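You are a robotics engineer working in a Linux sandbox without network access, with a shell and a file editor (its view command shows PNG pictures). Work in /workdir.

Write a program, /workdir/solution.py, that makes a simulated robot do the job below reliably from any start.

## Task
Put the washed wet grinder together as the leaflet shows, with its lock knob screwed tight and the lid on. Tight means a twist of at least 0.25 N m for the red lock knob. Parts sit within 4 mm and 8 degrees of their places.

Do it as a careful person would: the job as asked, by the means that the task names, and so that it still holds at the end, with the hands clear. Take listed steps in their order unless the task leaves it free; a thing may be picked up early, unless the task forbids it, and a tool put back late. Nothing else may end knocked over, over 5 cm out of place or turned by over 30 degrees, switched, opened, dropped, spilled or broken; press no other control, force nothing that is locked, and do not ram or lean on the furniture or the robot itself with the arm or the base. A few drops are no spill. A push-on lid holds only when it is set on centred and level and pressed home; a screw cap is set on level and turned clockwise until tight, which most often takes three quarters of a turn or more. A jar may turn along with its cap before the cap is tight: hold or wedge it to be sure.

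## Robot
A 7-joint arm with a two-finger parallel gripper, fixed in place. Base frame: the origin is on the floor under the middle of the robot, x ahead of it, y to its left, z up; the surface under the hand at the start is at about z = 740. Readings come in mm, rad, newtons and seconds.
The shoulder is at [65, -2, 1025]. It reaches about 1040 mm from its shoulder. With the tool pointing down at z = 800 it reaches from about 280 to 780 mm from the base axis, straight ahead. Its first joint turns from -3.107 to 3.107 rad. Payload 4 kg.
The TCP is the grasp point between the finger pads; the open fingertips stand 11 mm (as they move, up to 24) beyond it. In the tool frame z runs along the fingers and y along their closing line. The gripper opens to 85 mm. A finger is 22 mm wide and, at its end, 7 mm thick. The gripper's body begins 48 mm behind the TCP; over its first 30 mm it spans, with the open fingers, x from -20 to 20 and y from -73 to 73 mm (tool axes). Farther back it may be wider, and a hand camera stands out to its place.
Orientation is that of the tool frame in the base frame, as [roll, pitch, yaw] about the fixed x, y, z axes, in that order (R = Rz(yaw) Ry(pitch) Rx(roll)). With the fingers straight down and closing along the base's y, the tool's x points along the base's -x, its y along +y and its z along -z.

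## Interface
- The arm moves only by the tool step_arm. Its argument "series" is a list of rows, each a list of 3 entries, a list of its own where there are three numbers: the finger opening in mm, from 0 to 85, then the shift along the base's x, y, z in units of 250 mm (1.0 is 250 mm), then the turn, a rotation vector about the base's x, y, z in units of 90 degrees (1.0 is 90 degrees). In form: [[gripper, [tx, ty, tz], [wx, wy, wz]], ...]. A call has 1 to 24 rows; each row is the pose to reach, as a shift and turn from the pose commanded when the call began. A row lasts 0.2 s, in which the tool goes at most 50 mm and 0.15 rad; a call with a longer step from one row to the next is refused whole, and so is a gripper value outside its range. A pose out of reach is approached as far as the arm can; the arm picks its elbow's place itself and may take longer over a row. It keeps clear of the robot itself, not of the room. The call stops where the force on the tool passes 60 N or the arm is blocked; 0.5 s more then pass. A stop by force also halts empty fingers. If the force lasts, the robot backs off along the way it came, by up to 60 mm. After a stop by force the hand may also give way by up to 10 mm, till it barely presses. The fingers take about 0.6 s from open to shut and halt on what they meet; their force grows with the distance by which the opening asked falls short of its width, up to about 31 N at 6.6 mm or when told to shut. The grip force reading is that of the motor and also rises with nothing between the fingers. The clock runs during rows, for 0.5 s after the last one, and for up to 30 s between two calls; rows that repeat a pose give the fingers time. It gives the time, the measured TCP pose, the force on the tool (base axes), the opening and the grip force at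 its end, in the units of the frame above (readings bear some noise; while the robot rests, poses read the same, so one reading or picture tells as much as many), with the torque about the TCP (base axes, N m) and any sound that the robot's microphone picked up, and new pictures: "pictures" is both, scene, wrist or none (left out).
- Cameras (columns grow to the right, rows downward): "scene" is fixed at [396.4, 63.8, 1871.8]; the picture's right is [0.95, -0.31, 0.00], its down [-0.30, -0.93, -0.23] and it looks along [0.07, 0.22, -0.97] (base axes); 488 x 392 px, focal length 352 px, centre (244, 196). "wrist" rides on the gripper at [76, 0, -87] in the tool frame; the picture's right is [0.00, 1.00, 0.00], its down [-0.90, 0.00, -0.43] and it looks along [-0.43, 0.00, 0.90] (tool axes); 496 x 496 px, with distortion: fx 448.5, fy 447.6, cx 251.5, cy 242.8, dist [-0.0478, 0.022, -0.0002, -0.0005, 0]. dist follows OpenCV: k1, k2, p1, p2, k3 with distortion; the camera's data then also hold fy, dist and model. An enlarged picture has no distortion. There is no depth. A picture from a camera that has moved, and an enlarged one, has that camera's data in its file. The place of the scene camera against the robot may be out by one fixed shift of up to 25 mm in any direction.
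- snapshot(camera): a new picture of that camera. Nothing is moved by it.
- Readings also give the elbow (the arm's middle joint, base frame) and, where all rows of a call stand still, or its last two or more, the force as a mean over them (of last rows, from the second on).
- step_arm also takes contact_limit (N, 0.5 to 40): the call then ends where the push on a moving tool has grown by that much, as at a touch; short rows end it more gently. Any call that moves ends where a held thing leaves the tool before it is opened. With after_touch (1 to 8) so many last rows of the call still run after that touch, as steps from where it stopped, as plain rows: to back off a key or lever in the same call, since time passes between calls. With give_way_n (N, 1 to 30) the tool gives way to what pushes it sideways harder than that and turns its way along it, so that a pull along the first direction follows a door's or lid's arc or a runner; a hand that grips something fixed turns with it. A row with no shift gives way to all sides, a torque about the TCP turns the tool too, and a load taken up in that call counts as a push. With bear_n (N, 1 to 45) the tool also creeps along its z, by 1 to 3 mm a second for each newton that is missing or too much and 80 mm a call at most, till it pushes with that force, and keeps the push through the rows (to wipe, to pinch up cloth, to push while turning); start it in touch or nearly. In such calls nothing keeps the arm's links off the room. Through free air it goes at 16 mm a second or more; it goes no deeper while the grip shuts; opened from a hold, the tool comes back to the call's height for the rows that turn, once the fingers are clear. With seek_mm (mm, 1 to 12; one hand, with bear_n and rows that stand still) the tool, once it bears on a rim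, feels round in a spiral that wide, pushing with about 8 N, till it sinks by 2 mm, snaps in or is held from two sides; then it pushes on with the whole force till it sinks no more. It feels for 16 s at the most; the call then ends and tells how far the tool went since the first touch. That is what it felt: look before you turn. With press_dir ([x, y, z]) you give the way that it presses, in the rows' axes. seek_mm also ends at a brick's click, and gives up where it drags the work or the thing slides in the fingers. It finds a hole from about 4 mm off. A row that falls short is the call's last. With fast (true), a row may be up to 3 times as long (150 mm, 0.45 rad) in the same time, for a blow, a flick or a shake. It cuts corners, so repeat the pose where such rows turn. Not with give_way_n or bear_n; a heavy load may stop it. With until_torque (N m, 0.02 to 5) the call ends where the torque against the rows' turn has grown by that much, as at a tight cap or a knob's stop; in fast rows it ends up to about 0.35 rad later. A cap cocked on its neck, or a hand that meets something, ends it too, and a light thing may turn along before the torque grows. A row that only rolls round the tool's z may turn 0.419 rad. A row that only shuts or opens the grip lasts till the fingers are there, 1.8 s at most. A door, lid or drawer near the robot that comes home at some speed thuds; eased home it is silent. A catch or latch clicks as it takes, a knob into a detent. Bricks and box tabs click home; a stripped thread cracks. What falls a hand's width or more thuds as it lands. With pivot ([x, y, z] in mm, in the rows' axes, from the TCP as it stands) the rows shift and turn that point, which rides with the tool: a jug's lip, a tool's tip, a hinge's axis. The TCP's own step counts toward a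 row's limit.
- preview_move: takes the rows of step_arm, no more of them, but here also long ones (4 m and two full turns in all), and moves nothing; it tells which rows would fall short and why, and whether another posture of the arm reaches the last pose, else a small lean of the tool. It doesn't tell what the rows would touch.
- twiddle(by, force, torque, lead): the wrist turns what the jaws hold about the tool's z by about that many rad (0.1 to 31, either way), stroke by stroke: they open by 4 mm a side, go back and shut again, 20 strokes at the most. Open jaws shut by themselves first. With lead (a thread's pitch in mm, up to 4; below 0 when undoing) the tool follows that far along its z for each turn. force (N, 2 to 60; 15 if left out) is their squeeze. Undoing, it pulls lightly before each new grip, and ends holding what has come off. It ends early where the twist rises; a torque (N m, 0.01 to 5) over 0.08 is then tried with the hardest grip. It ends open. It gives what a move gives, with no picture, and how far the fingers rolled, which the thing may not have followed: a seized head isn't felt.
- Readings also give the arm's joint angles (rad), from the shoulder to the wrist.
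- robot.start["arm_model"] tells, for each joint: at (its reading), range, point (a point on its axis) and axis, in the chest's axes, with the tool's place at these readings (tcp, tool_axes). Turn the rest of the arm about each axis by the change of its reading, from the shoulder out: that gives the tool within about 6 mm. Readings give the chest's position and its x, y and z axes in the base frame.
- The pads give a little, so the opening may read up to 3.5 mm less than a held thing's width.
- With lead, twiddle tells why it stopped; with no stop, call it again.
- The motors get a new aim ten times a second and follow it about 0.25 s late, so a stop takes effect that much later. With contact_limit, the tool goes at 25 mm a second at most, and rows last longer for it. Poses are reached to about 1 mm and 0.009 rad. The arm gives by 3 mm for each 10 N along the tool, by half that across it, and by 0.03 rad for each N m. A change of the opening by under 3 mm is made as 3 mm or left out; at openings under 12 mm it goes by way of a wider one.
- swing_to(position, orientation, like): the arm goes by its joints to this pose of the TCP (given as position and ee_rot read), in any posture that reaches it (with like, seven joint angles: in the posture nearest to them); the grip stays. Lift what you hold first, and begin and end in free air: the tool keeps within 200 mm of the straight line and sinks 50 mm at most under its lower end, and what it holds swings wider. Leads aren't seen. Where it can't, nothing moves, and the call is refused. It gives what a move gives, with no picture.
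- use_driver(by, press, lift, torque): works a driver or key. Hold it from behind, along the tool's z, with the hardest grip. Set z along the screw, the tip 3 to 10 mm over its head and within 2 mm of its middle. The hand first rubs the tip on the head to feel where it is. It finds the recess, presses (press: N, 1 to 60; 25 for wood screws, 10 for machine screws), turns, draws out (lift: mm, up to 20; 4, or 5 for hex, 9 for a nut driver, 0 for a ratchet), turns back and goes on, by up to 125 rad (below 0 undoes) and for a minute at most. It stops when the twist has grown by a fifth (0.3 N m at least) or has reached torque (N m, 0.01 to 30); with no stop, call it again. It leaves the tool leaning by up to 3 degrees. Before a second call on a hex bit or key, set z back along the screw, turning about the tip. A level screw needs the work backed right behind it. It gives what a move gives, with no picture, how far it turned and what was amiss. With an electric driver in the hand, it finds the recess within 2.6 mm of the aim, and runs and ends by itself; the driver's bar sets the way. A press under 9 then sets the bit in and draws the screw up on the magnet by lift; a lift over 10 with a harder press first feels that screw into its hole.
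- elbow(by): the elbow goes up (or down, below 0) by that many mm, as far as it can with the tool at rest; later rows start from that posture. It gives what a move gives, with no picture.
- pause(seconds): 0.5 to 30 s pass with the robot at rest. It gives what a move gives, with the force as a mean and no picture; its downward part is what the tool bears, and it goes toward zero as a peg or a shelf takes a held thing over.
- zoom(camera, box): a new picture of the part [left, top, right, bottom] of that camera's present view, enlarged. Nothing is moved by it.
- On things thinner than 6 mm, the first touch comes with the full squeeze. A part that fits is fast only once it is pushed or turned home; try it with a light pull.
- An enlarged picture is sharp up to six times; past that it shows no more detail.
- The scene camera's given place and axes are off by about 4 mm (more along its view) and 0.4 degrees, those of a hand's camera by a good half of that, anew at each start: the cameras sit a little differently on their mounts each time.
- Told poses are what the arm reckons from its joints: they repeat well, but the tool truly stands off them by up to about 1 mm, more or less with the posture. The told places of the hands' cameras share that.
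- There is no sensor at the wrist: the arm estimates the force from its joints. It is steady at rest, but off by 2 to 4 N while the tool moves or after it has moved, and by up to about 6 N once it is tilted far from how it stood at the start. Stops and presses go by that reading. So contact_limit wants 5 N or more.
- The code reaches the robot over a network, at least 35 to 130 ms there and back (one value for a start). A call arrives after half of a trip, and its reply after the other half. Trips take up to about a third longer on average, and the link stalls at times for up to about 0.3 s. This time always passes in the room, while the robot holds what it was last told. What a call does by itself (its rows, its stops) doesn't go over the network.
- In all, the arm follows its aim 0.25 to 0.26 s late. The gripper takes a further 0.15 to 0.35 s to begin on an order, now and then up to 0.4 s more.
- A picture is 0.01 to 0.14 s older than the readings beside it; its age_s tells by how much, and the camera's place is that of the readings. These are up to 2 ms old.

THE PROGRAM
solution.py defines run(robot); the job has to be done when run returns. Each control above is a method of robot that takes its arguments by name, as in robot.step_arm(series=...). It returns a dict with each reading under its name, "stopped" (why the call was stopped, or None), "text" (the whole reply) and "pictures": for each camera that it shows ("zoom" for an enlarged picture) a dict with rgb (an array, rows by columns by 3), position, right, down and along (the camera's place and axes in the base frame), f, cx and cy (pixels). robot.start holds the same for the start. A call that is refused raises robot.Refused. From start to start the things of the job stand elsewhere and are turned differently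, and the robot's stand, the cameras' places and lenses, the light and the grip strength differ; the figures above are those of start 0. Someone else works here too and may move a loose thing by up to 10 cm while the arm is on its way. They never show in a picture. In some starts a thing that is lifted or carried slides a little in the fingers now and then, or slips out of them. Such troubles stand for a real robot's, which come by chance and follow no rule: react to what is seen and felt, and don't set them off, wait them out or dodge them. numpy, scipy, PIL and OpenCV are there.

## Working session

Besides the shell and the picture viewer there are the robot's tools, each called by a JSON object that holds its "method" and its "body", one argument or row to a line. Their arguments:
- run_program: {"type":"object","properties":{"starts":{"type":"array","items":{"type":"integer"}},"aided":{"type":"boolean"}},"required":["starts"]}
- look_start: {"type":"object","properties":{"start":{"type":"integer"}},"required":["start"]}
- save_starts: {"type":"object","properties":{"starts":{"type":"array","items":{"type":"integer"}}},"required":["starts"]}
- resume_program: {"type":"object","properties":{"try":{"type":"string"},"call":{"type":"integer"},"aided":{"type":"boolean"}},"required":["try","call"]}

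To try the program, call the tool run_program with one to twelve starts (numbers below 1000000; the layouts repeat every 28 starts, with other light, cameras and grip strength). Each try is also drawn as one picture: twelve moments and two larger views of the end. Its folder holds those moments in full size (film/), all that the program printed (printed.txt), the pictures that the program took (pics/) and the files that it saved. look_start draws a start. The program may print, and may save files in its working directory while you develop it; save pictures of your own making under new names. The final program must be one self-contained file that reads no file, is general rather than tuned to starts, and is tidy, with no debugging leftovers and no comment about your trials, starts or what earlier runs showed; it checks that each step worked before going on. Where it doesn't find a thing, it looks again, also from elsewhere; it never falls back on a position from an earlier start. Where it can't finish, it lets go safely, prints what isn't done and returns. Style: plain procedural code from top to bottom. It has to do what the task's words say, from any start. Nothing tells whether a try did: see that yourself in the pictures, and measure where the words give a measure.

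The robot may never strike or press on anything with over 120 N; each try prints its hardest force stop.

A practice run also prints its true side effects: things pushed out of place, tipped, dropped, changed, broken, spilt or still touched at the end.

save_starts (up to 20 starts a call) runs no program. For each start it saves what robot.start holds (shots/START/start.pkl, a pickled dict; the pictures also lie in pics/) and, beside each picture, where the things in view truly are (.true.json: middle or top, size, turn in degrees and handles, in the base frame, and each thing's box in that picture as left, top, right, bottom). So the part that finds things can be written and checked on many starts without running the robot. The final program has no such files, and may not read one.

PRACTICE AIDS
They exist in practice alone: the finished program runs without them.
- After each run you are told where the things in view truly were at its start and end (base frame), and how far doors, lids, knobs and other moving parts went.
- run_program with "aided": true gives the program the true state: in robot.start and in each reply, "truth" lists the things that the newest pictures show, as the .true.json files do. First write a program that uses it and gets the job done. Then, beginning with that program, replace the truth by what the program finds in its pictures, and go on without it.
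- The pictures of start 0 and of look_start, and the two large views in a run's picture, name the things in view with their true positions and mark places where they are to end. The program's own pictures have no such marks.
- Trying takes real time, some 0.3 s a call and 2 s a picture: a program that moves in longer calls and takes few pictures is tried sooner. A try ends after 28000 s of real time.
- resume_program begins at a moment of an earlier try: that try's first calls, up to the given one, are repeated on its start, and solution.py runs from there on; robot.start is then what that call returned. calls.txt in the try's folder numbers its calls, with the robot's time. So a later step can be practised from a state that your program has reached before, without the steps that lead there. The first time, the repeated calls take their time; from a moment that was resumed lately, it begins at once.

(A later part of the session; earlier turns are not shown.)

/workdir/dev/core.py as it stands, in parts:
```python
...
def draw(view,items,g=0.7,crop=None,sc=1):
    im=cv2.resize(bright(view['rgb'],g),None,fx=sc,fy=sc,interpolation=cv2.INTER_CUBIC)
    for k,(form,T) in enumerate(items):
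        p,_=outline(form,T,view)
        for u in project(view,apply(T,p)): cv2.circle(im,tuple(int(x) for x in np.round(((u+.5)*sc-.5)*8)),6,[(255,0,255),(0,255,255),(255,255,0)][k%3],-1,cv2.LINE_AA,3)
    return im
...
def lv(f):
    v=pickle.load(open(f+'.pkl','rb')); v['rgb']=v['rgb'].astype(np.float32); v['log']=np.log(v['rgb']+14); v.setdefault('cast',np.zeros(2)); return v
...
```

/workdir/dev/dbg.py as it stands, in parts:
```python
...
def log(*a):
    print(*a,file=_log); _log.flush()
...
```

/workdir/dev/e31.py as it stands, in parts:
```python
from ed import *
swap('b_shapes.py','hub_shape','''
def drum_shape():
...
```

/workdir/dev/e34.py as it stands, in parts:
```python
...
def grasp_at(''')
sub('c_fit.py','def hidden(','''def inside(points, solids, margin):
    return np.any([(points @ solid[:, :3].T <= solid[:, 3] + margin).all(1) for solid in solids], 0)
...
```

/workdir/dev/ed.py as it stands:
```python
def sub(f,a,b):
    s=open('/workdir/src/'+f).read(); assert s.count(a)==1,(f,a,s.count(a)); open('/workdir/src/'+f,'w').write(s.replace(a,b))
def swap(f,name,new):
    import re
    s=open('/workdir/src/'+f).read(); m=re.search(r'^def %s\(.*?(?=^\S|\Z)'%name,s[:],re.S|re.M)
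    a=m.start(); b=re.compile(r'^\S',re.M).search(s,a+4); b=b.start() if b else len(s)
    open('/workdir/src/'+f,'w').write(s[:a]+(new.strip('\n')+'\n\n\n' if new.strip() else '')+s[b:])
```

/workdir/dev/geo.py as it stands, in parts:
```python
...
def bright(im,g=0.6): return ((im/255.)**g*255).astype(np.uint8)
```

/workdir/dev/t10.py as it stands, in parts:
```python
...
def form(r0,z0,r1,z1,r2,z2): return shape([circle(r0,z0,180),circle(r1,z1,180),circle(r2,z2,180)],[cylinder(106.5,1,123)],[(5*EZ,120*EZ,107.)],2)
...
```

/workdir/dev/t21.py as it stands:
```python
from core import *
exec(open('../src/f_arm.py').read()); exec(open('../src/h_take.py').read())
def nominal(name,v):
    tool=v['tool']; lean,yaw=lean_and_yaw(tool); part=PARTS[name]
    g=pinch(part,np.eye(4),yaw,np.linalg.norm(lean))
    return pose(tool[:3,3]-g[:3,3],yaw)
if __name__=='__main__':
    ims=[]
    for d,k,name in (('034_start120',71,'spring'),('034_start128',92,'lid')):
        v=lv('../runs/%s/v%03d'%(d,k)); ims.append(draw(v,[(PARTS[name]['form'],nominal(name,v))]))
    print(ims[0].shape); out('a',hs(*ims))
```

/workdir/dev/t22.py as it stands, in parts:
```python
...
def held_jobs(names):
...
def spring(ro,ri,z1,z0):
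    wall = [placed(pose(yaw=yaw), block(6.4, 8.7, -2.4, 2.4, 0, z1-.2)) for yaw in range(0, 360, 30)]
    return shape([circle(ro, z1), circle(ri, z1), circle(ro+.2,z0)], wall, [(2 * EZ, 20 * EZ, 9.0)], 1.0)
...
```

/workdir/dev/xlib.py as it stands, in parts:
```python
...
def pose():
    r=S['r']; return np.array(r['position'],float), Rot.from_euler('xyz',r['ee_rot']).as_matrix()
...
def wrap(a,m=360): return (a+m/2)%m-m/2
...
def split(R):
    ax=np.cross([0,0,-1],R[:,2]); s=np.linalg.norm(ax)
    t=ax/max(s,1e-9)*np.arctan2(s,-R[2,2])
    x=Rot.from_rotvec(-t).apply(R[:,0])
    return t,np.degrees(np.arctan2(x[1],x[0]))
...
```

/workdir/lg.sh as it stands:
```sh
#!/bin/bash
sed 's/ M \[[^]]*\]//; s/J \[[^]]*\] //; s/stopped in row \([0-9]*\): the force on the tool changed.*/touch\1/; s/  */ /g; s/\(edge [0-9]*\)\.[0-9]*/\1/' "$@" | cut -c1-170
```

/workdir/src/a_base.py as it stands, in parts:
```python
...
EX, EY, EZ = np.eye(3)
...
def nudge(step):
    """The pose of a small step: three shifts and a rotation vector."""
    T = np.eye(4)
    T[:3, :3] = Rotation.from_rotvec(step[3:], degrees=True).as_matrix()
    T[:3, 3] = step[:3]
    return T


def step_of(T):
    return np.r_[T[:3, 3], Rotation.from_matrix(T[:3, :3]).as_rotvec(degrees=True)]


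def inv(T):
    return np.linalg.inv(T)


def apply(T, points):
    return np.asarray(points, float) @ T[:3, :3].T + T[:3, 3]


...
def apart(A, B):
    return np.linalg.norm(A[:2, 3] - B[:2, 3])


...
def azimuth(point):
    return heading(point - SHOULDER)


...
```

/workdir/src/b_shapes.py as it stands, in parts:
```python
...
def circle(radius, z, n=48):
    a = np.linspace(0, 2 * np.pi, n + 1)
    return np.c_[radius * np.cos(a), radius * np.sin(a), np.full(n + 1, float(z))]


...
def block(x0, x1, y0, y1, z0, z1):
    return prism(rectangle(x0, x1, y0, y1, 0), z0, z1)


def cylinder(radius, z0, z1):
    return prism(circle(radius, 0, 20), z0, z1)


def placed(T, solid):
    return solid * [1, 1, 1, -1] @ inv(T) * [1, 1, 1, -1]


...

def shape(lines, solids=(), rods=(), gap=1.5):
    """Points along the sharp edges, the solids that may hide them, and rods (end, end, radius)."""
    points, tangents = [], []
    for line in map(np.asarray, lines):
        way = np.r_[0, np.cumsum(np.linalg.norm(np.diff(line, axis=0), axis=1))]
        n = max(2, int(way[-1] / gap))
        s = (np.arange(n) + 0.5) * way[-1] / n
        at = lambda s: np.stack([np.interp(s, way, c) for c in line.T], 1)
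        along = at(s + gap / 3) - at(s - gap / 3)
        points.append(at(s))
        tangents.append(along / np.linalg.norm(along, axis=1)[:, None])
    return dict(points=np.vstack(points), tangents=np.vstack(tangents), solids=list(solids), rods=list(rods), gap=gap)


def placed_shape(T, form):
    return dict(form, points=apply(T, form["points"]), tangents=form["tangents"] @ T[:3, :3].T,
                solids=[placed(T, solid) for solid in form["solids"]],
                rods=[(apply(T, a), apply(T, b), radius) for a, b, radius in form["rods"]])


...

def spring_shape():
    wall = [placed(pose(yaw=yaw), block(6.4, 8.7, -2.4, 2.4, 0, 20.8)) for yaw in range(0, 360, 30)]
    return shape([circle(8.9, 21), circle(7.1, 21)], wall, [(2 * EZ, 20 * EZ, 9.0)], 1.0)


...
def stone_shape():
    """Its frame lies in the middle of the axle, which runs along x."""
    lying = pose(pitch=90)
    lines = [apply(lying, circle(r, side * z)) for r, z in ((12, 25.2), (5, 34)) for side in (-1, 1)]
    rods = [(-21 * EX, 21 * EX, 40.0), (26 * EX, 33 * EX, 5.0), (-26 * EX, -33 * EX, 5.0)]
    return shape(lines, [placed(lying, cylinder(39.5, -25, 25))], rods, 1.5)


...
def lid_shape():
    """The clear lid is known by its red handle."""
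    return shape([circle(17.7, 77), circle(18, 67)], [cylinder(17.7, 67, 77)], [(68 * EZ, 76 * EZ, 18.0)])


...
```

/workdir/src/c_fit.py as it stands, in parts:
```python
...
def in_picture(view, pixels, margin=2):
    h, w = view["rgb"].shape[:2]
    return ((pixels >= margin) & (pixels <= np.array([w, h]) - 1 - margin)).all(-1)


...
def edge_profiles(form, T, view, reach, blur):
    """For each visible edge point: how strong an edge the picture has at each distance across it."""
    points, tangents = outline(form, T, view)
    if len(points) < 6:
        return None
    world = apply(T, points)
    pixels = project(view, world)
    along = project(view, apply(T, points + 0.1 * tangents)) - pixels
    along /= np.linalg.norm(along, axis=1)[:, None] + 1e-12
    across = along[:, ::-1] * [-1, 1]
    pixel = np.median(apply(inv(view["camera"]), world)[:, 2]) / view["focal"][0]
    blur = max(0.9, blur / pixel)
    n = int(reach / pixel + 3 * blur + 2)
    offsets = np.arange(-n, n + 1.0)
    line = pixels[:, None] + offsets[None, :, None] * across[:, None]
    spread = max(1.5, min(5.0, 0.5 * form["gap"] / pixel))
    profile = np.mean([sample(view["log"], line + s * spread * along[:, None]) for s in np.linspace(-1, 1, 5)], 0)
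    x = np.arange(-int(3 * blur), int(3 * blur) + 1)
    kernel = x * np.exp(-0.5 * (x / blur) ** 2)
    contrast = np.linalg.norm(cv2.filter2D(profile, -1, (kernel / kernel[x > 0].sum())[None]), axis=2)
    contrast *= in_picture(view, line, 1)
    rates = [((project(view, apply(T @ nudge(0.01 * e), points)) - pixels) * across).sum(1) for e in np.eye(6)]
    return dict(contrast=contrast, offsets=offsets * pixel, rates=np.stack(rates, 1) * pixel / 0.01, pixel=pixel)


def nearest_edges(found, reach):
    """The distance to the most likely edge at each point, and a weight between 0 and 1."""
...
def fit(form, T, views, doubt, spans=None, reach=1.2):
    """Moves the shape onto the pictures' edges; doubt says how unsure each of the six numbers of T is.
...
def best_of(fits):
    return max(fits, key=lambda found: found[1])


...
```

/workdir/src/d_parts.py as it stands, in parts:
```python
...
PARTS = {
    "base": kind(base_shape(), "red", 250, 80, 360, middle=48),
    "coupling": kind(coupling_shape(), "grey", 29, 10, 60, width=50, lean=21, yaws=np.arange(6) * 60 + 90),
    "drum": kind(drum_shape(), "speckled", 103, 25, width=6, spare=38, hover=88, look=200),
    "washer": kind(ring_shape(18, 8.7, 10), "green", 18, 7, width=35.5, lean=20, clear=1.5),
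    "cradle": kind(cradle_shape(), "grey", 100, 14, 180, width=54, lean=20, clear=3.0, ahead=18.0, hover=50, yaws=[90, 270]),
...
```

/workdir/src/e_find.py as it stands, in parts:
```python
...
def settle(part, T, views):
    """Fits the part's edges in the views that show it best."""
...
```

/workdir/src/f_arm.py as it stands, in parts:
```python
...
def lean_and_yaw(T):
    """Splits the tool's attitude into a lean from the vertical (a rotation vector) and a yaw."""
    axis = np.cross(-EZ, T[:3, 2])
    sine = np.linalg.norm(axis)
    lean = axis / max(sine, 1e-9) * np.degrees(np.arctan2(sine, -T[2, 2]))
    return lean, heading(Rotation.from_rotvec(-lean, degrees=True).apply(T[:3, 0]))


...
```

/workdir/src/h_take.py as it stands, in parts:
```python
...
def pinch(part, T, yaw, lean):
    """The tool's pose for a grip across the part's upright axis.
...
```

```bash
cd /workdir/dev && cat > t23.py <<'EOF'
from t22 import *
if __name__=='__main__':
  with Pool(8) as P:
    for name,ps in (('lid',[(17.6,77,67),(17.4,77,67),(17.6,76,67),(17.6,76.5,66),(17.5,76,65),(17.7,76,68)]),):
        J=held_jobs([name])
        for p in ps:
            R=np.array(P.map(job,[(j,p) for j in J])); print(name,p,len(R),'%.2f %.2f'%tuple(R[:,:2].mean(0)),np.median(R[:,2:],0),np.percentile(np.abs(R[:,2:]-np.median(R[:,2:],0)),80,axis=0))
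EOF
python3 t23.py; cd ..; awk '/^== stone/{p=1} /^== wiper/{p=0} p' runs/034_start121/log.txt | grep -v "CAUGHT" | ./lg.sh | cut -c1-130 | head -36; grep -m3 CAUGHT runs/034_start121/log.txt
```

```text
lid (17.6, 77, 67) 15 0.83 0.87 [ 0.2 -0.   0.   0.3 -0.   0.1] [1.2 0.1 0.6 1.2 0.1 1.2]
lid (17.4, 77, 67) 15 0.83 0.88 [ 0.9  0.  -0.7  1.1 -0.  -1. ] [1.1 0.1 0.7 1.2 0.1 1.2]
lid (17.6, 76, 67) 15 0.82 0.85 [ 0.6  0.  -0.6  0.7 -0.  -0.9] [1.  0.1 0.7 1.2 0.1 1.2]
lid (17.6, 76.5, 66) 15 0.84 0.86 [ 0.5  0.  -0.3  0.5 -0.  -0.4] [1.  0.1 0.8 1.  0.1 1.1]
lid (17.5, 76, 65) 15 0.82 0.87 [ 1.   0.  -1.   1.   0.  -1.3] [1.1 0.2 0.7 0.9 0.1 0.9]
lid (17.7, 76, 68) 15 0.82 0.86 [ 0.2  0.  -0.3  0.3  0.  -0.4] [1.1 0.1 0.6 1.2 0.1 2.1]
== stone 254.3
 cand stone [722. 157.2 783.9] 135 1.84 -0.01
 cand stone [637.3 242. 784. ] 135 1.63 -0.56
 fit 34 [721.5 157.1 783.5] yaw 135.0 tilt 0.0 share 0.73 moved [ 0.3 0.4 -0.5 0. -0. -0.1]
 shut t269 [722.1, 156.7, 793.0] F [-0.5, -1.2, 2.7] g 80.1 35.4 j3/7 [-35. -72.] 
 held 35 0.87 0.87 [ 0.1 -0. -0.2 0. 0. 0.1]
 ERR stone [-0.8 -0.3 0.5] tilt 0.2/0
 low 902.7 t292 [362.3, 411.2, 912.0] F [0.4, -1.2, -5.3] g 80.1 35.9 j3/7 [ -36. -135.] 
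 fit 37 [362.3 413. 893. ] yaw -62.2 tilt 0.4 share 0.66 moved [-0.4 0.7 -0.6 0. 0.4 -0.1]
 fit 37 [361. 415.7 897.6] yaw -62.4 tilt 0.1 share 0.61 moved [-3.5 0.9 4. 0.1 0.1 -0.3]
CHECK stone share 0.66 [-0.4 0.7 -0.6 0. 0.4 -0.1] colour 0.88
 off [ 0.4 0.7 -0.6] 0.4
 off [ 0.4 0.7 -0.6] 0.4
 fit 38 [337.3 460.1 884. ] yaw -62.3 tilt 0.2 share 0.86 moved [-0.4 0.7 0.4 0.2 0.2 -0.2]
TRUE stone ([637.0, 241.0, 784.0], -45.0, 1) ([363.0, 411.0, 894.0], -62.0, 0)
== stone 297.3
 cand stone [632.2 247.5 784. ] 135 1.72 -0.07
 fit 40 [629.1 249.4 783.7] yaw 135.0 tilt 0.0 share 0.50 moved [ 3.6 0.9 -0.3 0. -0. 0.1]
 shut t312 [628.8, 249.3, 792.4] F [0.4, -0.4, 2.7] g 80.1 35.9 j3/7 [-35. -88.] 
 held 41 0.59 0.67 [-6.4 -0.1 0.9 0.1 4.3 1.2]
SLID
 ERR stone [-15.1 -0.7 1.8] tilt 4.3/1
MISHAP it would not go in t370 [308.6, 511.7, 956.3] F [1.9, -0.3, -5.4] g 80.1 36.0 j3/7 [-60. 27.] 
TRUE stone ([304.0, 520.0, 947.0], 119.0, 4) ([364.0, 409.0, 894.0], -62.0, 6)
 held 42 0.61 0.64 [-3.7 -0.1 4.9 -0. -3.6 -0.4]
SLID
 ERR stone [-19.9 0.5 4.8] tilt 3.9/5
MISHAP it would not go in t419 [307.3, 514.8, 966.5] F [1.8, 1.5, -3.7] g 80.1 35.9 j3/7 [-58. 28.] 
TRUE stone ([303.0, 524.0, 958.0], 119.0, 1) ([364.0, 409.0, 894.0], -62.0, 6)
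 low 778.8 t431 [621.9, 256.2, 792.7] F [2.2, -1.4, -4.4] g 80.1 35.4 j3/7 [-57. 81.] 
BASE None
 cand stone [613.8 264.4 783.8] 136 1.62 -0.21
MOVED stone [629.1 249.4] [613.8 264.4]
TRUE stone ([614.0, 262.0, 784.0], 136.0, 3) ([364.0, 409.0, 894.0], -62.0, 6)
 fit 46 [614.1 263.1 783.6] yaw 135.9 tilt 0.0 share 0.78 moved [-1. 0.8 -0.2 0. 0. -0.2]
 shut t462 [614.0, 263.6, 791.9] F [-0.6, -0.7, 2.8] g 79.6 36.5 j3/7 [-31. -87.] 
  CAUGHT 942 [-1  0] [-1.3 -0.2] z 946.0 [1.8, -1.2, -1.8]
  CAUGHT 942 [-2  0] [-1.3 -0.2] z 946.7 [1.8, -2.6, -4.0]
  CAUGHT 942 [-1 -1] [-1.3 -0.2] z 946.5 [1.2, -0.9, -2.3]
```

```bash
cd /workdir/dev && cat > t24.py <<'EOF'
from t21 import *
def stone(r,x):
    lying = pose(pitch=90)
    lines = [apply(lying, circle(r_, side * z)) for r_, z in ((12, 25.2), (5, 34),(r,x)) for side in (-1, 1)]
    rods = [(-21 * EX, 21 * EX, 40.0), (26 * EX, 33 * EX, 5.0), (-26 * EX, -33 * EX, 5.0)]
    return shape(lines, [placed(lying, cylinder(r-.5, -x+.3, x-.3)),placed(lying, cylinder(34, -25, 25))], rods, 1.5)
if __name__=='__main__':
    d='../runs/034_start121/v%03d'; T=pose((637.3,241.5,784),135)
    out('a',hs(*[draw(lv(d%k),[(stone(39,23.5),T)]) for k in (39,40)],bright(lv(d%41)['rgb'],.7)))
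EOF
python3 t24.py; sed -n '/^def settle/,$p' ../src/e_find.py
```

```text
def settle(part, T, views):
    """Fits the part's edges in the views that show it best."""
    middle = T[:3, 3] + part["level"] * EZ
    views = sorted(views, key=lambda v: np.linalg.norm(project(v, middle) - v["centre"]))[:2]
    span, turn = 3 + min(part["radius"], 100) / 8, min(part["period"] / 2, 400 / part["radius"])
    return fit(part["form"], T, views, [span, span, 0.5, 0.2, 0.2, turn], [span, span, 0, 0, 0, turn], 1.8)
```

View /workdir/pics/a.png

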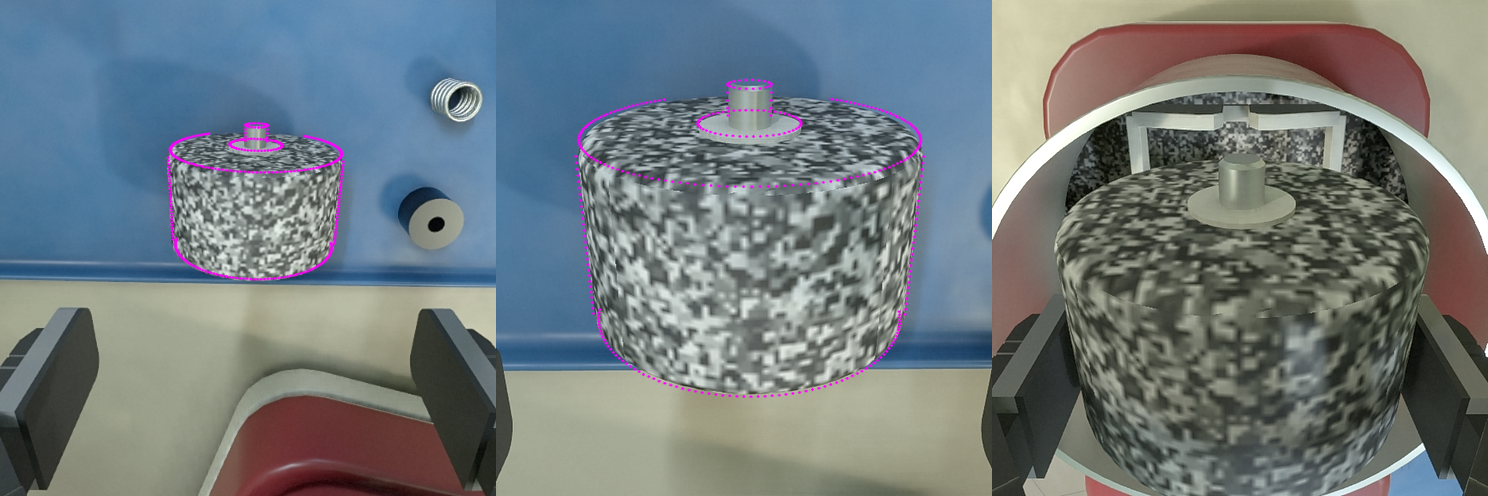

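```bash
cd /workdir/dev && cat > e40.py <<'EOF'
from ed import *
sub('b_shapes.py','''def shape(lines, solids=(), rods=(), gap=1.5):
    """Points along the sharp edges, the solids that may hide them, and rods (end, end, radius)."""''','''def shape(lines, solids=(), rods=(), gap=1.5, grain=0.0):
    """Points along the sharp edges, the solids that may hide them, rods (end, end, radius), and the size of any texture."""''')
sub('b_shapes.py','rods=list(rods), gap=gap)','rods=list(rods), gap=gap, grain=grain)')
sub('c_fit.py','n = int(reach / pixel + 3 * blur + 2)','''grain = int(form["grain"] / pixel + 3 * blur) if form["grain"] else 0
    n = int(reach / pixel + 3 * blur + 2) + grain''')
sub('c_fit.py','''    contrast *= in_picture(view, line, 1)
''','''    contrast *= in_picture(view, line, 1)
    if grain:
        # An edge with more edges close by on both sides is only texture.
        side = (np.arange(-grain, grain + 1) > 2.5 * blur).astype(np.uint8)[None]
        contrast = np.maximum(0, contrast - np.minimum(cv2.dilate(contrast, side), cv2.dilate(contrast, side[:, ::-1].copy())))
''')
EOF
python3 e40.py; cat > t25.py <<'EOF'
from t22 import *
import t24
def stone(g,rim=1): return dict(t24.stone(39,23.5) if rim else stone_shape(),grain=g)
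def spring2(g,*p): return dict(spring(*p),grain=g)
def job(a):
    (d,step,k),fn,p=a
    v=lv(d+'/v%03d'%k); tool=v['tool']; T=nominal(step,v); f=placed_shape(inv(tool)@T,globals()[fn](*p))
    A,a=fit(f,tool,[v],[1.5,1,1,.1,.1,1],[2.5,1.5,0,0,0,0])
    B,b=fit(f,tool@pose((3,0,-3)),[v],[6,1,6,.1,.1,1],[12,0,12,0,0,0])
    c=max(fit(f,tool@pose(s),[v],[1.5,1,1,.1,.1,1],[2.5,1.5,0,0,0,0])[1] for s in ((7,0,0),(-7,0,0),(0,0,-7)))
    return np.r_[a,b,c,step_of(inv(tool)@A)[[0,2]],step_of(inv(tool)@B)[[0,2]]]
if __name__=='__main__':
  with Pool(8) as P:
    for name,fn,ps in (('stone','stone',[(0,0),(0,),(2,),(4,),(2,0)]),('spring','spring2',[(g,9,6.6,20,1.5) for g in (1,2,3)])):
        J=held_jobs([name])
        for p in ps:
            R=np.array(P.map(job,[(j,fn,p) for j in J])); print(name,p,len(R),'%.2f %.2f %.2f'%tuple(R[:,:3].mean(0)),'min %.2f'%np.percentile(R[:,0],10),np.median(R[:,3:],0),np.percentile(np.abs(R[:,3:]-np.median(R[:,3:],0)),85,axis=0),(np.abs(R[:,5:]).max(1)>3).sum())
EOF
python3 t25.py
```

```text
stone (0, 0) 36 0.78 0.81 0.66 min 0.60 [ 0.2 -0.   0.2  0. ] [1.  0.8 0.8 1.2] 4
stone (0,) 36 0.66 0.68 0.59 min 0.55 [-0.5  0.1 -0.5  0.4] [0.9 0.6 1.  1.7] 4/workdir/src/c_fit.py:117: RuntimeWarning: overflow encountered in square
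  strength = c[:, 1:-1] ** 2 / (c[:, 1:-1] ** 2 + 0.1 ** 2) * peak
/workdir/src/c_fit.py:117: RuntimeWarning: invalid value encountered in divide
  strength = c[:, 1:-1] ** 2 / (c[:, 1:-1] ** 2 + 0.1 ** 2) * peak
/workdir/src/c_fit.py:121: RuntimeWarning: overflow encountered in multiply
  fine = np.clip(0.5 * (a - d) / np.minimum(a - 2 * b + d, -1e-9), -0.5, 0.5)
/workdir/src/c_fit.py:117: RuntimeWarning: overflow encountered in square
  strength = c[:, 1:-1] ** 2 / (c[:, 1:-1] ** 2 + 0.1 ** 2) * peak
/workdir/src/c_fit.py:117: RuntimeWarning: invalid value encountered in divide
  strength = c[:, 1:-1] ** 2 / (c[:, 1:-1] ** 2 + 0.1 ** 2) * peak
/workdir/src/c_fit.py:121: RuntimeWarning: overflow encountered in multiply
  fine = np.clip(0.5 * (a - d) / np.minimum(a - 2 * b + d, -1e-9), -0.5, 0.5)
/workdir/src/c_fit.py:117: RuntimeWarning: overflow encountered in square
  strength = c[:, 1:-1] ** 2 / (c[:, 1:-1] ** 2 + 0.1 ** 2) * peak
/workdir/src/c_fit.py:117: RuntimeWarning: invalid value encountered in divide
  strength = c[:, 1:-1] ** 2 / (c[:, 1:-1] ** 2 + 0.1 ** 2) * peak
/workdir/src/c_fit.py:121: RuntimeWarning: overflow encountered in multiply
  fine = np.clip(0.5 * (a - d) / np.minimum(a - 2 * b + d, -1e-9), -0.5, 0.5)
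/workdir/src/c_fit.py:117: RuntimeWarning: overflow encountered in square
  strength = c[:, 1:-1] ** 2 / (c[:, 1:-1] ** 2 + 0.1 ** 2) * peak
/workdir/src/c_fit.py:117: RuntimeWarning: invalid value encountered in divide
  strength = c[:, 1:-1] ** 2 / (c[:, 1:-1] ** 2 + 0.1 ** 2) * peak
/workdir/src/c_fit.py:117: RuntimeWarning: overflow encountered in square
  strength = c[:, 1:-1] ** 2 / (c[:, 1:-1] ** 2 + 0.1 ** 2) * peak
/workdir/src/c_fit.py:121: RuntimeWarning: overflow encountered in multiply
  fine = np.clip(0.5 * (a - d) / np.minimum(a - 2 * b + d, -1e-9), -0.5, 0.5)
/workdir/src/c_fit.py:117: RuntimeWarning: invalid value encountered in divide
  strength = c[:, 1:-1] ** 2 / (c[:, 1:-1] ** 2 + 0.1 ** 2) * peak
/workdir/src/c_fit.py:121: RuntimeWarning: overflow encountered in multiply
  fine = np.clip(0.5 * (a - d) / np.minimum(a - 2 * b + d, -1e-9), -0.5, 0.5)
/workdir/src/c_fit.py:117: RuntimeWarning: overflow encountered in square
  strength = c[:, 1:-1] ** 2 / (c[:, 1:-1] ** 2 + 0.1 ** 2) * peak
/workdir/src/c_fit.py:117: RuntimeWarning: invalid value encountered in divide
  strength = c[:, 1:-1] ** 2 / (c[:, 1:-1] ** 2 + 0.1 ** 2) * peak
/workdir/src/c_fit.py:121: RuntimeWarning: overflow encountered in multiply
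  fine = np.clip(0.5 * (a - d) / np.minimum(a - 2 * b + d, -1e-9), -0.5, 0.5)
/workdir/src/c_fit.py:117: RuntimeWarning: overflow encountered in square
  strength = c[:, 1:-1] ** 2 / (c[:, 1:-1] ** 2 + 0.1 ** 2) * peak
/workdir/src/c_fit.py:117: RuntimeWarning: invalid value encountered in divide
  strength = c[:, 1:-1] ** 2 / (c[:, 1:-1] ** 2 + 0.1 ** 2) * peak
/workdir/src/c_fit.py:121: RuntimeWarning: overflow encountered in multiply
  fine = np.clip(0.5 * (a - d) / np.minimum(a - 2 * b + d, -1e-9), -0.5, 0.5)
/workdir/src/c_fit.py:117: RuntimeWarning: overflow encountered in square
  strength = c[:, 1:-1] ** 2 / (c[:, 1:-1] ** 2 + 0.1 ** 2) * peak
/workdir/src/c_fit.py:117: RuntimeWarning: invalid value encountered in divide
  strength = c[:, 1:-1] ** 2 / (c[:, 1:-1] ** 2 + 0.1 ** 2) * peak
/workdir/src/c_fit.py:121: RuntimeWarning: overflow encountered in multiply
  fine = np.clip(0.5 * (a - d) / np.minimum(a - 2 * b + d, -1e-9), -0.5, 0.5)
numpy/linalg/_linalg.py:2431: RuntimeWarning: invalid value encountered in det
  r = _umath_linalg.det(a, signature=signature)
numpy/linalg/_linalg.py:2431: RuntimeWarning: invalid value encountered in det
  r = _umath_linalg.det(a, signature=signature)
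numpy/linalg/_linalg.py:2431: RuntimeWarning: invalid value encountered in det
  r = _umath_linalg.det(a, signature=signature)
numpy/linalg/_linalg.py:2431: RuntimeWarning: invalid value encountered in det
  r = _umath_linalg.det(a, signature=signature)
numpy/linalg/_linalg.py:2431: RuntimeWarning: invalid value encountered in det
  r = _umath_linalg.det(a, signature=signature)
numpy/linalg/_linalg.py:2431: RuntimeWarning: invalid value encountered in det
  r = _umath_linalg.det(a, signature=signature)
numpy/linalg/_linalg.py:2431: RuntimeWarning: invalid value encountered in det
  r = _umath_linalg.det(a, signature=signature)
numpy/linalg/_linalg.py:2431: RuntimeWarning: invalid value encountered in det
  r = _umath_linalg.det(a, signature=signature)
multiprocessing.pool.RemoteTraceback: 
"""
Traceback (most recent call last):
  File "/workdir/dev/t25.py", line 11, in job
    return np.r_[a,b,c,step_of(inv(tool)@A)[[0,2]],step_of(inv(tool)@B)[[0,2]]]
                       ~~~~~~~^^^^^^^^^^^^^
  File "/workdir/src/a_base.py", line 49, in step_of
    return np.r_[T[:3, 3], Rotation.from_matrix(T[:3, :3]).as_rotvec(degrees=True)]
                           ~~~~~~~~~~~~~~~~~~~~^^^^^^^^^^^
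  File "scipy/spatial/transform/_rotation.pyx", line 1159, in scipy.spatial.transform._rotation.Rotation.from_matrix
numpy.linalg.LinAlgError: SVD did not converge
"""

The above exception was the direct cause of the following exception:

Traceback (most recent call last):
  File "/workdir/dev/t25.py", line 17, in <module>
    R=np.array(P.map(job,[(j,fn,p) for j in J])); print(name,p,len(R),'%.2f %.2f %.2f'%tuple(R[:,:3].mean(0)),'min %.2f'%np.percentile(R[:,0],10),np.median(R[:,3:],0),np.percentile(np.abs(R[:,3:]-np.median(R[:,3:],0)),85,axis=0),(np.abs(R[:,5:]).max(1)>3).sum())
               ~~~~~^^^^^^^^^^^^^^^^^^^^^^^^^^^
numpy.linalg.LinAlgError: SVD did not converge
```

```bash
cd /workdir/dev && python3 - <<'EOF'
from ed import *
sub('c_fit.py','''        contrast = np.maximum(0, contrast - np.minimum(cv2.dilate(contrast, side), cv2.dilate(contrast, side[:, ::-1].copy())))
''','''        beside = np.minimum(cv2.dilate(contrast, side), cv2.dilate(contrast, side[:, ::-1].copy()))
        contrast = np.clip(contrast - beside, 0, contrast)
''')
EOF
python3 t25.py 2>&1 | tail -8 | cut -c1-200
```

```text
stone (0, 0) 36 0.78 0.81 0.66 min 0.60 [ 0.2 -0.   0.2  0. ] [1.  0.8 0.8 1.2] 4
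stone (0,) 36 0.66 0.68 0.59 min 0.55 [-0.5  0.1 -0.5  0.4] [0.9 0.6 1.  1.7] 4
stone (2,) 36 0.53 0.55 0.34 min 0.44 [-0.3  0.1 -0.3  0.1] [1.  0.9 1.  1.2] 4
stone (4,) 36 0.48 0.49 0.27 min 0.39 [-0.3  0.1 -0.3  0.1] [0.9 0.9 0.8 1.3] 4
stone (2, 0) 36 0.70 0.74 0.45 min 0.54 [0.2 0.  0.2 0. ] [0.8 0.8 0.8 1. ] 4
spring (1, 9, 6.6, 20, 1.5) 18 0.59 0.74 0.55 min 0.53 [ 0.8 -0.1  4.1 -6.1] [1.4 0.6 1.7 2.6] 17
spring (2, 9, 6.6, 20, 1.5) 18 0.49 0.66 0.44 min 0.43 [ 0.6 -0.2  4.  -6.5] [1.4 0.5 1.9 2.3] 17
spring (3, 9, 6.6, 20, 1.5) 18 0.43 0.59 0.38 min 0.38 [ 0.4 -0.1  4.1 -7. ] [1.4 0.7 1.7 1.6] 18
```

```bash
cd /workdir/dev && cat > t26.py <<'EOF'
from t25 import *
import t25
def spring3(g,ro,ri,z1,z0,lens=0):
    wall = [placed(pose(yaw=yaw), block(ri+.4, ro-.5, -2.5, 2.5, z0, z1-.2)) for yaw in range(0, 360, 30)]
    return shape([circle(ro, z1), circle(ri, z1), circle(ro,z0)]+[circle(ri,z0)]*lens, wall, [(2 * EZ, 20 * EZ, ro)], 1.0, g)
t25.spring3=spring3
if __name__=='__main__':
  with Pool(8) as P:
    for name,fn,ps in (('spring','spring3',[(1,9.6,7.1,20,1.5),(1,9.9,7.4,20,1.5),(1,10.2,7.7,20,1.5),(1,9.8,7.,20,1.5),(1,9.8,7.4,19.5,1),(1,9.8,7.4,20.5,.5),(1,9.8,7.4,20,1.5,1),(2,9.8,7.4,20,1.5,1),(0,9.8,7.4,20,1.5,1)]),):
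        J=held_jobs([name])
        for p in ps:
            R=np.array(P.map(job,[(j,fn,p) for j in J])); print(p,'%.2f %.2f %.2f'%tuple(R[:,:3].mean(0)),'min %.2f'%np.percentile(R[:,0],10),np.median(R[:,3:],0),np.percentile(np.abs(R[:,3:]-np.median(R[:,3:],0)),85,axis=0),(np.abs(R[:,5:]).max(1)>3).sum(),'%.2f'%(R[:,1]-R[:,0]).max())
EOF
python3 t26.py 2>&1 | tail -12 | cut -c1-200
```

```text
(1, 9.6, 7.1, 20, 1.5) 0.63 0.73 0.52 min 0.51 [-0.1 -0.3  1.6 -3.5] [0.8 0.5 2.7 1.4] 12 0.20
(1, 9.9, 7.4, 20, 1.5) 0.68 0.65 0.54 min 0.53 [-0.4 -0.4  0.3 -1.3] [0.9 0.5 2.3 1.4] 3 0.05
(1, 10.2, 7.7, 20, 1.5) 0.60 0.61 0.56 min 0.52 [-0.9  0.3  0.9  0.4] [1.4 0.5 3.9 9.6] 8 0.14
(1, 9.8, 7.0, 20, 1.5) 0.69 0.74 0.51 min 0.52 [-0.1 -0.6  0.6 -2.2] [1.3 0.8 1.4 1.3] 3 0.21
(1, 9.8, 7.4, 19.5, 1) 0.64 0.63 0.53 min 0.55 [-0.7 -0.5  1.4 -2.6] [0.7 0.5 3.4 4.7] 7 0.18
(1, 9.8, 7.4, 20.5, 0.5) 0.71 0.70 0.54 min 0.60 [-0.7 -0.1 -0.6 -0.4] [1.2 0.5 1.8 1.3] 3 0.10
(1, 9.8, 7.4, 20, 1.5, 1) 0.60 0.59 0.50 min 0.51 [-0.2 -0.   0.7 -1.5] [1.  0.7 3.  2.6] 5 0.14
(2, 9.8, 7.4, 20, 1.5, 1) 0.48 0.51 0.40 min 0.40 [-0.3 -0.1  0.7 -2.1] [1.2 0.6 3.1 4.6] 5 0.09
(0, 9.8, 7.4, 20, 1.5, 1) 0.85 0.85 0.75 min 0.80 [-0.2  0.  -1.   0.9] [1.2 0.4 1.3 3.2] 5 0.08
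```

```bash
cd /workdir/dev && cat > t27.py <<'EOF'
from t26 import *
import itertools
if __name__=='__main__':
  with Pool(8) as P:
    J=held_jobs(['spring']); res=[]
    for p in itertools.product([1],[9.8,10],[7.,7.2,7.4],[20.3,21],[.3,1]):
        R=np.array(P.map(job,[(j,'spring3',p) for j in J])); res.append((R[:,0].mean(),p,R))
    for m,p,R in sorted(res,key=lambda r:-r[0])[:5]:
        print(p,'%.2f %.2f %.2f'%tuple(R[:,:3].mean(0)),'min %.2f'%np.percentile(R[:,0],10),np.median(R[:,3:],0),np.percentile(np.abs(R[:,3:]-np.median(R[:,3:],0)),85,axis=0),(np.abs(R[:,5:]).max(1)>3).sum(),'%.2f'%(R[:,1]-R[:,0]).max())
EOF
python3 t27.py 2>&1 | tail -12 | cut -c1-200
cat > t28.py <<'EOF'
from t25 import *
def tray_jobs():
    jobs=[]
    for d in sorted(glob.glob('../runs/03[34]_start*')):
        L=open(d+'/log.txt').read().split('\n'); step=None
        for i,l in enumerate(L):
            if l.startswith('=='): step=l.split()[1]
            if step=='stone' and l.startswith('  fit') and L[i+1].startswith(' shut'):
                n=[float(x) for x in re.findall(r'-?\d+\.?\d*',l)]
                T=pose(n[1:4],n[4]) if n[6]>.55 else pose((637.3,241.5,784),135) if d.endswith('121') else None
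                if T is not None: jobs.append((d,int(n[0]),T))
    return jobs
def job2(a):
    (d,k,T),p=a; f=stone(*p); o=[]
    for s in (-6,6):
        A,a=settle(dict(PARTS['stone'],form=f),T@pose((s,2,0),3),[lv(d+'/v%03d'%(k-1))])
        B,b=fit(f,T@pose((s/2,1,0),1),[lv(d+'/v%03d'%k)],[4,4,.5,.3,.3,4],[4,4,0,0,0,4])
        C,c=fit(f,T@pose((s*2,1,0),1),[lv(d+'/v%03d'%k)],[4,4,.5,.3,.3,4],[4,4,0,0,0,4])
        o.append([a,b,c,apart(A,T),apart(B,T)])
    return o
if __name__=='__main__':
  np.set_printoptions(precision=2)
  with Pool(8) as P:
    for p in [(0,0),(0,),(2,),(2,0),(4,)]:
        R=np.vstack(P.map(job2,[(j,p) for j in tray_jobs()])); print(p,len(R),R.mean(0),R[:,:2].min(0),R[:,2:].max(0),(R[:,3]>3).sum())
EOF
python3 t28.py 2>&1 | tail -6 | cut -c1-200
```

```text
(1, 9.8, 7.0, 20.3, 0.3) 0.73 0.72 0.50 min 0.63 [-0.6 -0.3 -0.6 -0.2] [1.1 0.6 2.6 2.1] 4 0.13
(1, 9.8, 7.0, 21, 1) 0.73 0.73 0.50 min 0.63 [-0.5  0.1 -0.6  0. ] [1.2 0.6 2.5 2.7] 4 0.12
(1, 9.8, 7.2, 20.3, 1) 0.73 0.74 0.53 min 0.63 [-0.3 -0.6 -0.1 -1.2] [1.  0.8 1.5 1.1] 1 0.22
(1, 9.8, 7.2, 20.3, 0.3) 0.73 0.73 0.52 min 0.65 [-0.7 -0.3 -0.7 -0.5] [1.  0.7 1.6 1.2] 1 0.19
(1, 10, 7.2, 20.3, 0.3) 0.73 0.74 0.52 min 0.62 [-1.2  0.5 -1.8  0.9] [1.3 0.5 1.6 1.2] 2 0.20
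(0, 0) 74 [0.74 0.77 0.51 3.03 0.25] [0.59 0.56] [ 0.66 15.02  7.17] 14
(0,) 74 [0.69 0.63 0.45 0.5  0.57] [0.58 0.52] [0.54 1.67 2.01] 0
(2,) 74 [0.62 0.52 0.26 0.43 0.2 ] [0.56 0.4 ] [0.33 1.15 1.56] 0
(2, 0) 74 [0.71 0.73 0.39 0.37 0.1 ] [0.67 0.66] [0.52 0.99 1.3 ] 0
(4,) 74 [0.59 0.49 0.22 0.44 0.2 ] [0.52 0.37] [0.28 1.15 1.54] 0
```

```bash
cd /workdir/dev && cat > e41.py <<'EOF'
from ed import *
swap('b_shapes.py','spring_shape','''def spring_shape():
    wall = [placed(pose(yaw=yaw), block(7.6, 9.3, -2.5, 2.5, 0.6, 20.1)) for yaw in range(0, 360, 30)]
    return shape([circle(9.8, 20.3), circle(7.2, 20.3), circle(9.8, 0.6)], wall, [(2 * EZ, 20 * EZ, 9.8)], 1.0, grain=1.0)
''')
sub('b_shapes.py','rods, 1.5)','rods, grain=2.0)')
sub('b_shapes.py','[circle(17.7, 77), circle(18, 67)], [cylinder(17.7, 67, 77)], [(68 * EZ, 76 * EZ, 18.0)]','[circle(17.65, 77), circle(17.65, 67)], [cylinder(17.45, 67, 77)], [(67 * EZ, 77 * EZ, 18.0)]')
EOF
python3 e41.py; cat > t29.py <<'EOF'
from t22 import *
MID=dict(coupling=7.4,washer=5,cradle=17,stone=0,sleeve=10,spring=10.7,collar=4.5,knob=12.5,lid=39)
def job(j):
    d,name,k=j
    v=lv(d+'/v%03d'%k); tool=v['tool']; T=nominal(name,v); L=open(d+'/log.txt').read().split('\n')
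    lean,yaw=lean_and_yaw(tool)
    if name=='wiper' and abs(wrap(yaw-azimuth(tool[:3,3])))>90: T=pose(tool[:3,3]-pinch(dict(PARTS[name],ahead=8),np.eye(4),yaw,0)[:3,3],yaw+180)
    if name in('coupling','cradle'): T=T@pose(yaw=90)
    H=inv(tool)@T; f=placed_shape(H,PARTS[name]['form']); c=apply(H,(17,0,-5) if name=='wiper' else MID[name]*EZ)
    true=None
    for i,l in enumerate(L):
        if l.startswith('  held %d '%k):
            n=[float(x) for x in re.findall(r'-?\d+\.?\d*',l)]; e=[x for x in L[i+1:i+3] if 'ERR' in x]
            if e:
                e=[float(x) for x in re.findall(r'-?\d+\.?\d*',e[0])]
                true=np.r_[(apply(nudge(np.array(n[3:])) if n[2]>n[1]+.03 else np.eye(4),c)-e[:3]-c)[[0,2]],e[4]]
    r=[fit(f,tool,[v],[1.5,1,1,.4,.4,1.5],[2.5,1.5,0,0,0,0]),fit(f,tool,[v],[6,1,6,.4,.4,1.5],[12,0,12,0,0,0]),
       best_of(fit(f,tool@pose(pitch=s),[v],[6,1,6,.7,6,1.5],[9,0,9,0,5,0]) for s in (0,-10,10,-20,20))]
    return name,d[-3:],[x[1] for x in r],[np.r_[(apply(inv(tool)@x[0],c)-c)[[0,2]],step_of(inv(tool)@x[0])[4]] for x in r],true
if __name__=='__main__':
    R=Pool(8).map(job,held_jobs(list(MID)+['wiper'])); pickle.dump(R,open('/tmp/R.pkl','wb'))
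    for name in PARTS:
        r=[max(x[2]) for x in R if x[0]==name]
        if r: print(name,'%.2f %.2f'%(min(r),np.median(r)),end='; ')
    print()
    for name,d,s,st,true in sorted(R,key=lambda x:x[0]):
        k=int(np.argmax(np.array(s)-[0,.03,.05]))
        if k and np.abs(st[k]).max()>2.5 or true is not None and np.abs(true).max()>2.5: print(name,d,'%.2f %.2f %.2f'%tuple(s),st[1][:2],st[2],'' if true is None else 'true %s'%true)
EOF
python3 t29.py 2>&1 | tail -70 | sed 's/  */ /g' | cut -c1-200
```

```text
coupling 0.94 0.98; washer 0.91 0.94; cradle 0.65 0.76; stone 0.68 0.77; wiper 0.52 0.79; sleeve 0.93 0.96; spring 0.64 0.75; collar 0.93 0.97; knob 0.88 0.92; lid 0.79 0.94; 
coupling 109 0.87 0.85 0.99 [-0. 0.9] [-1.4 2.4 -5.9] 
coupling 111 0.86 0.79 0.97 [-1.3 1. ] [-0.9 0.8 -2.9] 
coupling 115 0.51 0.82 0.99 [-0.5 3.1] [ -2.1 4.4 -13.4] 
coupling 119 0.80 0.80 0.98 [-0.4 0.9] [ 0.1 0.7 -2.9] 
coupling 120 0.90 0.90 0.97 [0.6 0.6] [-0.1 1.4 -2.9] true [ 0.6 -1. 0. ]
coupling 122 0.92 0.81 0.98 [-0.6 1. ] [-0.2 0.9 -2.6] true [ 0.3 -0.7 0. ]
coupling 124 0.87 0.77 0.94 [-2. 2.4] [-1.6 2.2 -2.9] true [0.6 0.4 0. ]
coupling 126 0.92 0.92 0.97 [ 0.2 -0.1] [-0.5 0.6 -2.6] true [-0.5 -0.4 0. ]
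coupling 128 0.80 0.83 0.98 [-0.7 1.5] [-0.3 1.3 -2.7] true [ 0.8 -0.2 0. ]
coupling 129 0.77 0.82 0.99 [-1.1 1.3] [-1.7 2.2 -6.5] true [-1.2 2.3 5. ]
cradle 109 0.55 0.55 0.72 [-1.3 -0.9] [-0.4 1.8 -4.6] 
cradle 111 0.51 0.59 0.75 [-0.8 1.9] [-0. 3. -3.6] 
cradle 118 0.59 0.59 0.77 [-1. 0.9] [-0.2 1.8 -4.1] 
cradle 119 0.52 0.48 0.74 [-1.2 -0.6] [-0.7 2.4 -3.7] 
knob 116 0.70 0.77 0.90 [-2.3 1.3] [-1.4 0.5 2.7] 
lid 115 0.57 0.81 0.97 [0.3 5.4] [-10.5 -0.5 -19.8] 
lid 117 0.86 0.86 0.97 [0.1 0.4] [-11.8 -6.3 -22. ] 
lid 121 0.91 0.91 0.96 [ 0. -0.1] [-4.1 -0.4 -5.6] true [ 0.1 -0.1 0. ]
lid 129 0.45 0.66 0.79 [-2.2 10.6] [ 0.5 7.6 -0.4] true [-1. 7.3 0. ]
sleeve 116 0.31 0.95 0.95 [-0.1 -6.6] [-0.1 -6.7 0.5] 
spring 105 0.49 0.64 0.62 [-4.5 1.2] [ -2.4 -2.4 -14.7] 
spring 125 0.59 0.53 0.68 [-2. 6.1] [ 0. -4.6 -10. ] true [-3.6 -1.4 0. ]
stone 111 0.37 0.76 0.79 [0.2 4.6] [0.3 4.6 0.8] 
stone 116 0.57 0.58 0.74 [-0.2 -0. ] [-0.2 0.5 3.4] 
stone 117 0.50 0.64 0.78 [-4.2 1.6] [-3.7 1.9 1.8] 
stone 118 0.46 0.76 0.77 [0.4 4.1] [ 0.4 4.1 -0.4] 
stone 121 0.50 0.78 0.53 [10.6 0.3] [-0.3 0.7 3.4] true [ 9.3 -0.9 1. ]
stone 123 0.67 0.67 0.72 [ 0. -0.2] [ 0.2 -0.1 1.1] true [-0.6 0.2 5. ]
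stone 126 0.79 0.79 0.80 [-0.3 -0.4] [-0.3 -0.4 0.2] true [-0.4 0.9 4. ]
stone 127 0.73 0.74 0.73 [ 0.9 -1.3] [ 0.8 -1.3 -0.1] true [0.5 0.2 7. ]
stone 127 0.74 0.74 0.76 [ 0.1 -0.1] [ 0.2 -0.1 0.5] true [-0.5 2.7 1. ]
stone 129 0.74 0.73 0.75 [ 0.4 -0.6] [ 0.5 -0.5 0.7] true [-0.2 0.7 3. ]
washer 129 0.86 0.88 0.95 [ 0.1 -0.2] [-0.5 0.5 -3.2] true [-0.4 0.8 3. ]
wiper 105 0.37 0.53 0.62 [ 9.2 -0.1] [ -7.4 3.6 -20.7] 
wiper 109 0.52 0.66 0.69 [10. -0.5] [13.4 -1.3 10.9] 
wiper 111 0.49 0.60 0.63 [7.2 1.4] [ -9.6 -1. -11.7] 
wiper 115 0.77 0.87 0.93 [0.1 1.8] [-1.6 2.7 -4.2] 
wiper 115 0.55 0.39 0.70 [0.9 1.5] [-10.6 2.9 -20.9] 
wiper 116 0.58 0.56 0.67 [ 8.8 -0.8] [ -7.9 1.9 -18.2] 
wiper 117 0.59 0.64 0.69 [6.9 1.3] [-11.6 2.8 -19.9] 
wiper 118 0.37 0.41 0.56 [-1.3 2.4] [-11.2 3.8 -18.4] 
wiper 119 0.64 0.73 0.88 [-1.1 2.9] [-2.2 3.1 -4.6] 
wiper 119 0.41 0.44 0.69 [1.4 0.4] [ -7.1 2.3 -20.9] 
wiper 120 0.59 0.50 0.75 [4.4 0.1] [-20.6 -2.5 -26. ] true [-0.8 -0.2 0. ]
wiper 121 0.46 0.45 0.67 [0.7 1.5] [ -8.3 3.6 -18.3] true [1.1 0.1 0. ]
wiper 123 0.45 0.39 0.52 [1.7 4. ] [ -4.1 2.4 -10.4] true [-0.8 1.2 0. ]
wiper 124 0.52 0.53 0.73 [8.1 2.3] [-11.2 3.8 -21.8] true [-0.5 -0.2 0. ]
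wiper 126 0.55 0.64 0.63 [ 9.5 -0.7] [ -7.7 2.7 -18.5] true [-1.2 2.3 0. ]
wiper 127 0.71 0.73 0.83 [-0.3 1.8] [1.9 0.1 5.2] true [0.5 0.9 0. ]
wiper 127 0.47 0.52 0.68 [-2.9 -0.5] [ -9.9 1.9 -20.1] true [0.2 0.8 1. ]
wiper 128 0.48 0.40 0.65 [3.9 2.6] [-13.3 0.5 -22.8] true [-0.1 0.8 2. ]
wiper 129 0.48 0.42 0.64 [5.1 2.2] [11.3 -1.5 10.1] true [1.1 2.5 4. ]
```

```bash
cd /workdir/dev && python3 - <<'EOF'
s=open('t29.py').read()
s=s.replace("abs(wrap(yaw-azimuth(tool[:3,3])))>90","any(x[0]==d and x[2]<k for x in held_jobs(['wiper']))")
a=s.index("    r=[fit("); b=s.index("    return name")
s=s[:a]+'''    r=[fit(f,tool,[v],[1.5,1,1,.4,.4,1.5],[2.5,1.5,0,0,0,0]),best_of(fit(f,tool@pose((-.7*z,0,z)),[v],[6,1,6,.4,.4,1.5],[12,0,3,0,0,0]) for z in (-8,-4,0,4,8)),
       best_of(fit(f,tool@pose(pitch=s),[v],[6,1,6,.7,6,1.5],[9,0,9,0,5,0]) for s in (0,-10,10,-20,20))]
    if name in ('lid','spring'): r[2]=r[1]
'''+s[b:]
s=s.replace("held_jobs(list(MID)+['wiper'])","held_jobs(['lid','spring','wiper','sleeve'])")
open('t30.py','w').write(s)
EOF
python3 t30.py 2>&1 | tail -70 | sed 's/  */ /g' | cut -c1-200
```

```text
wiper 0.76 0.89; sleeve 0.93 0.96; spring 0.70 0.75; lid 0.80 0.87; 
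lid 115 0.57 0.84 0.84 [0.3 5.5] [ 0.3 5.5 -0.1] 
lid 129 0.45 0.80 0.80 [0.8 7.5] [ 0.8 7.5 -0. ] true [-1. 7.3 0. ]
sleeve 116 0.31 0.95 0.95 [-0.1 -6.7] [-0.1 -6.7 0.5] 
spring 105 0.49 0.70 0.70 [-2.5 -2.1] [-2.5 -2.1 -0. ] 
spring 125 0.59 0.72 0.72 [-3.1 -1.8] [-3.1 -1.8 -0. ] true [-3.6 -1.4 0. ]
wiper 109 0.76 0.91 0.89 [ 5.9 -4.5] [ 2.4 -2.4 -7.4] 
wiper 111 0.73 0.91 0.88 [ 5.6 -2. ] [ 2.4 0.3 -3. ] 
wiper 115 0.77 0.88 0.93 [0.1 1.9] [-1.6 2.7 -4.2] 
wiper 115 0.83 0.89 0.84 [-1.2 3.1] [2.1 0.2 5. ] 
wiper 116 0.74 0.74 0.80 [ 3.8 -2.8] [ 0.3 -0.7 -7.4] 
wiper 117 0.67 0.94 0.94 [ 4.8 -1.1] [ 4.7 -1.1 -0. ] 
wiper 119 0.64 0.79 0.88 [-1.4 3.1] [-2.2 3.1 -4.6] 
wiper 120 0.82 0.93 0.88 [ 4.7 -2.9] [ 1.2 -0.8 -7.5] true [-0.8 -0.2 0. ]
wiper 124 0.70 0.72 0.79 [ 3.9 -2.7] [ -5.9 2.5 -16.4] true [-0.5 -0.2 0. ]
wiper 125 0.73 0.90 0.89 [ 4.7 -3.6] [ 1.2 -1.5 -7.5] true [-0. -0.7 1. ]
wiper 126 0.76 0.87 0.89 [ 4.4 -3.4] [ 2.2 -1.5 2.4] true [-1. -0.2 0. ]
wiper 127 0.71 0.73 0.83 [-0.3 1.8] [1.9 0.1 5.2] true [0.5 0.9 0. ]
wiper 129 0.84 0.88 0.87 [-1.4 4.8] [-1.9 3.9 -8.5] true [1.1 2.5 4. ]
```

```bash
cd /workdir/dev && cat > t31.py <<'EOF'
from t22 import *
def wnom(j):
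    d,name,k=j; v=lv(d+'/v%03d'%k); tool=v['tool']; T=nominal(name,v); lean,yaw=lean_and_yaw(tool)
    if any(x[0]==d and x[2]<k for x in held_jobs(['wiper'])): T=pose(tool[:3,3]-pinch(dict(PARTS[name],ahead=8),np.eye(4),yaw,0)[:3,3],yaw+180)
    return v,T
if __name__=='__main__':
    ims=[]
    for j in held_jobs(['wiper']):
        if j[0].endswith('125'):
            v,T=wnom(j); ims.append(draw(v,[(PARTS['wiper']['form'],T)],sc=1.6)[:,230:560])
    out('a',hs(*ims))
EOF
python3 t31.py
```

```text
(no output)
```

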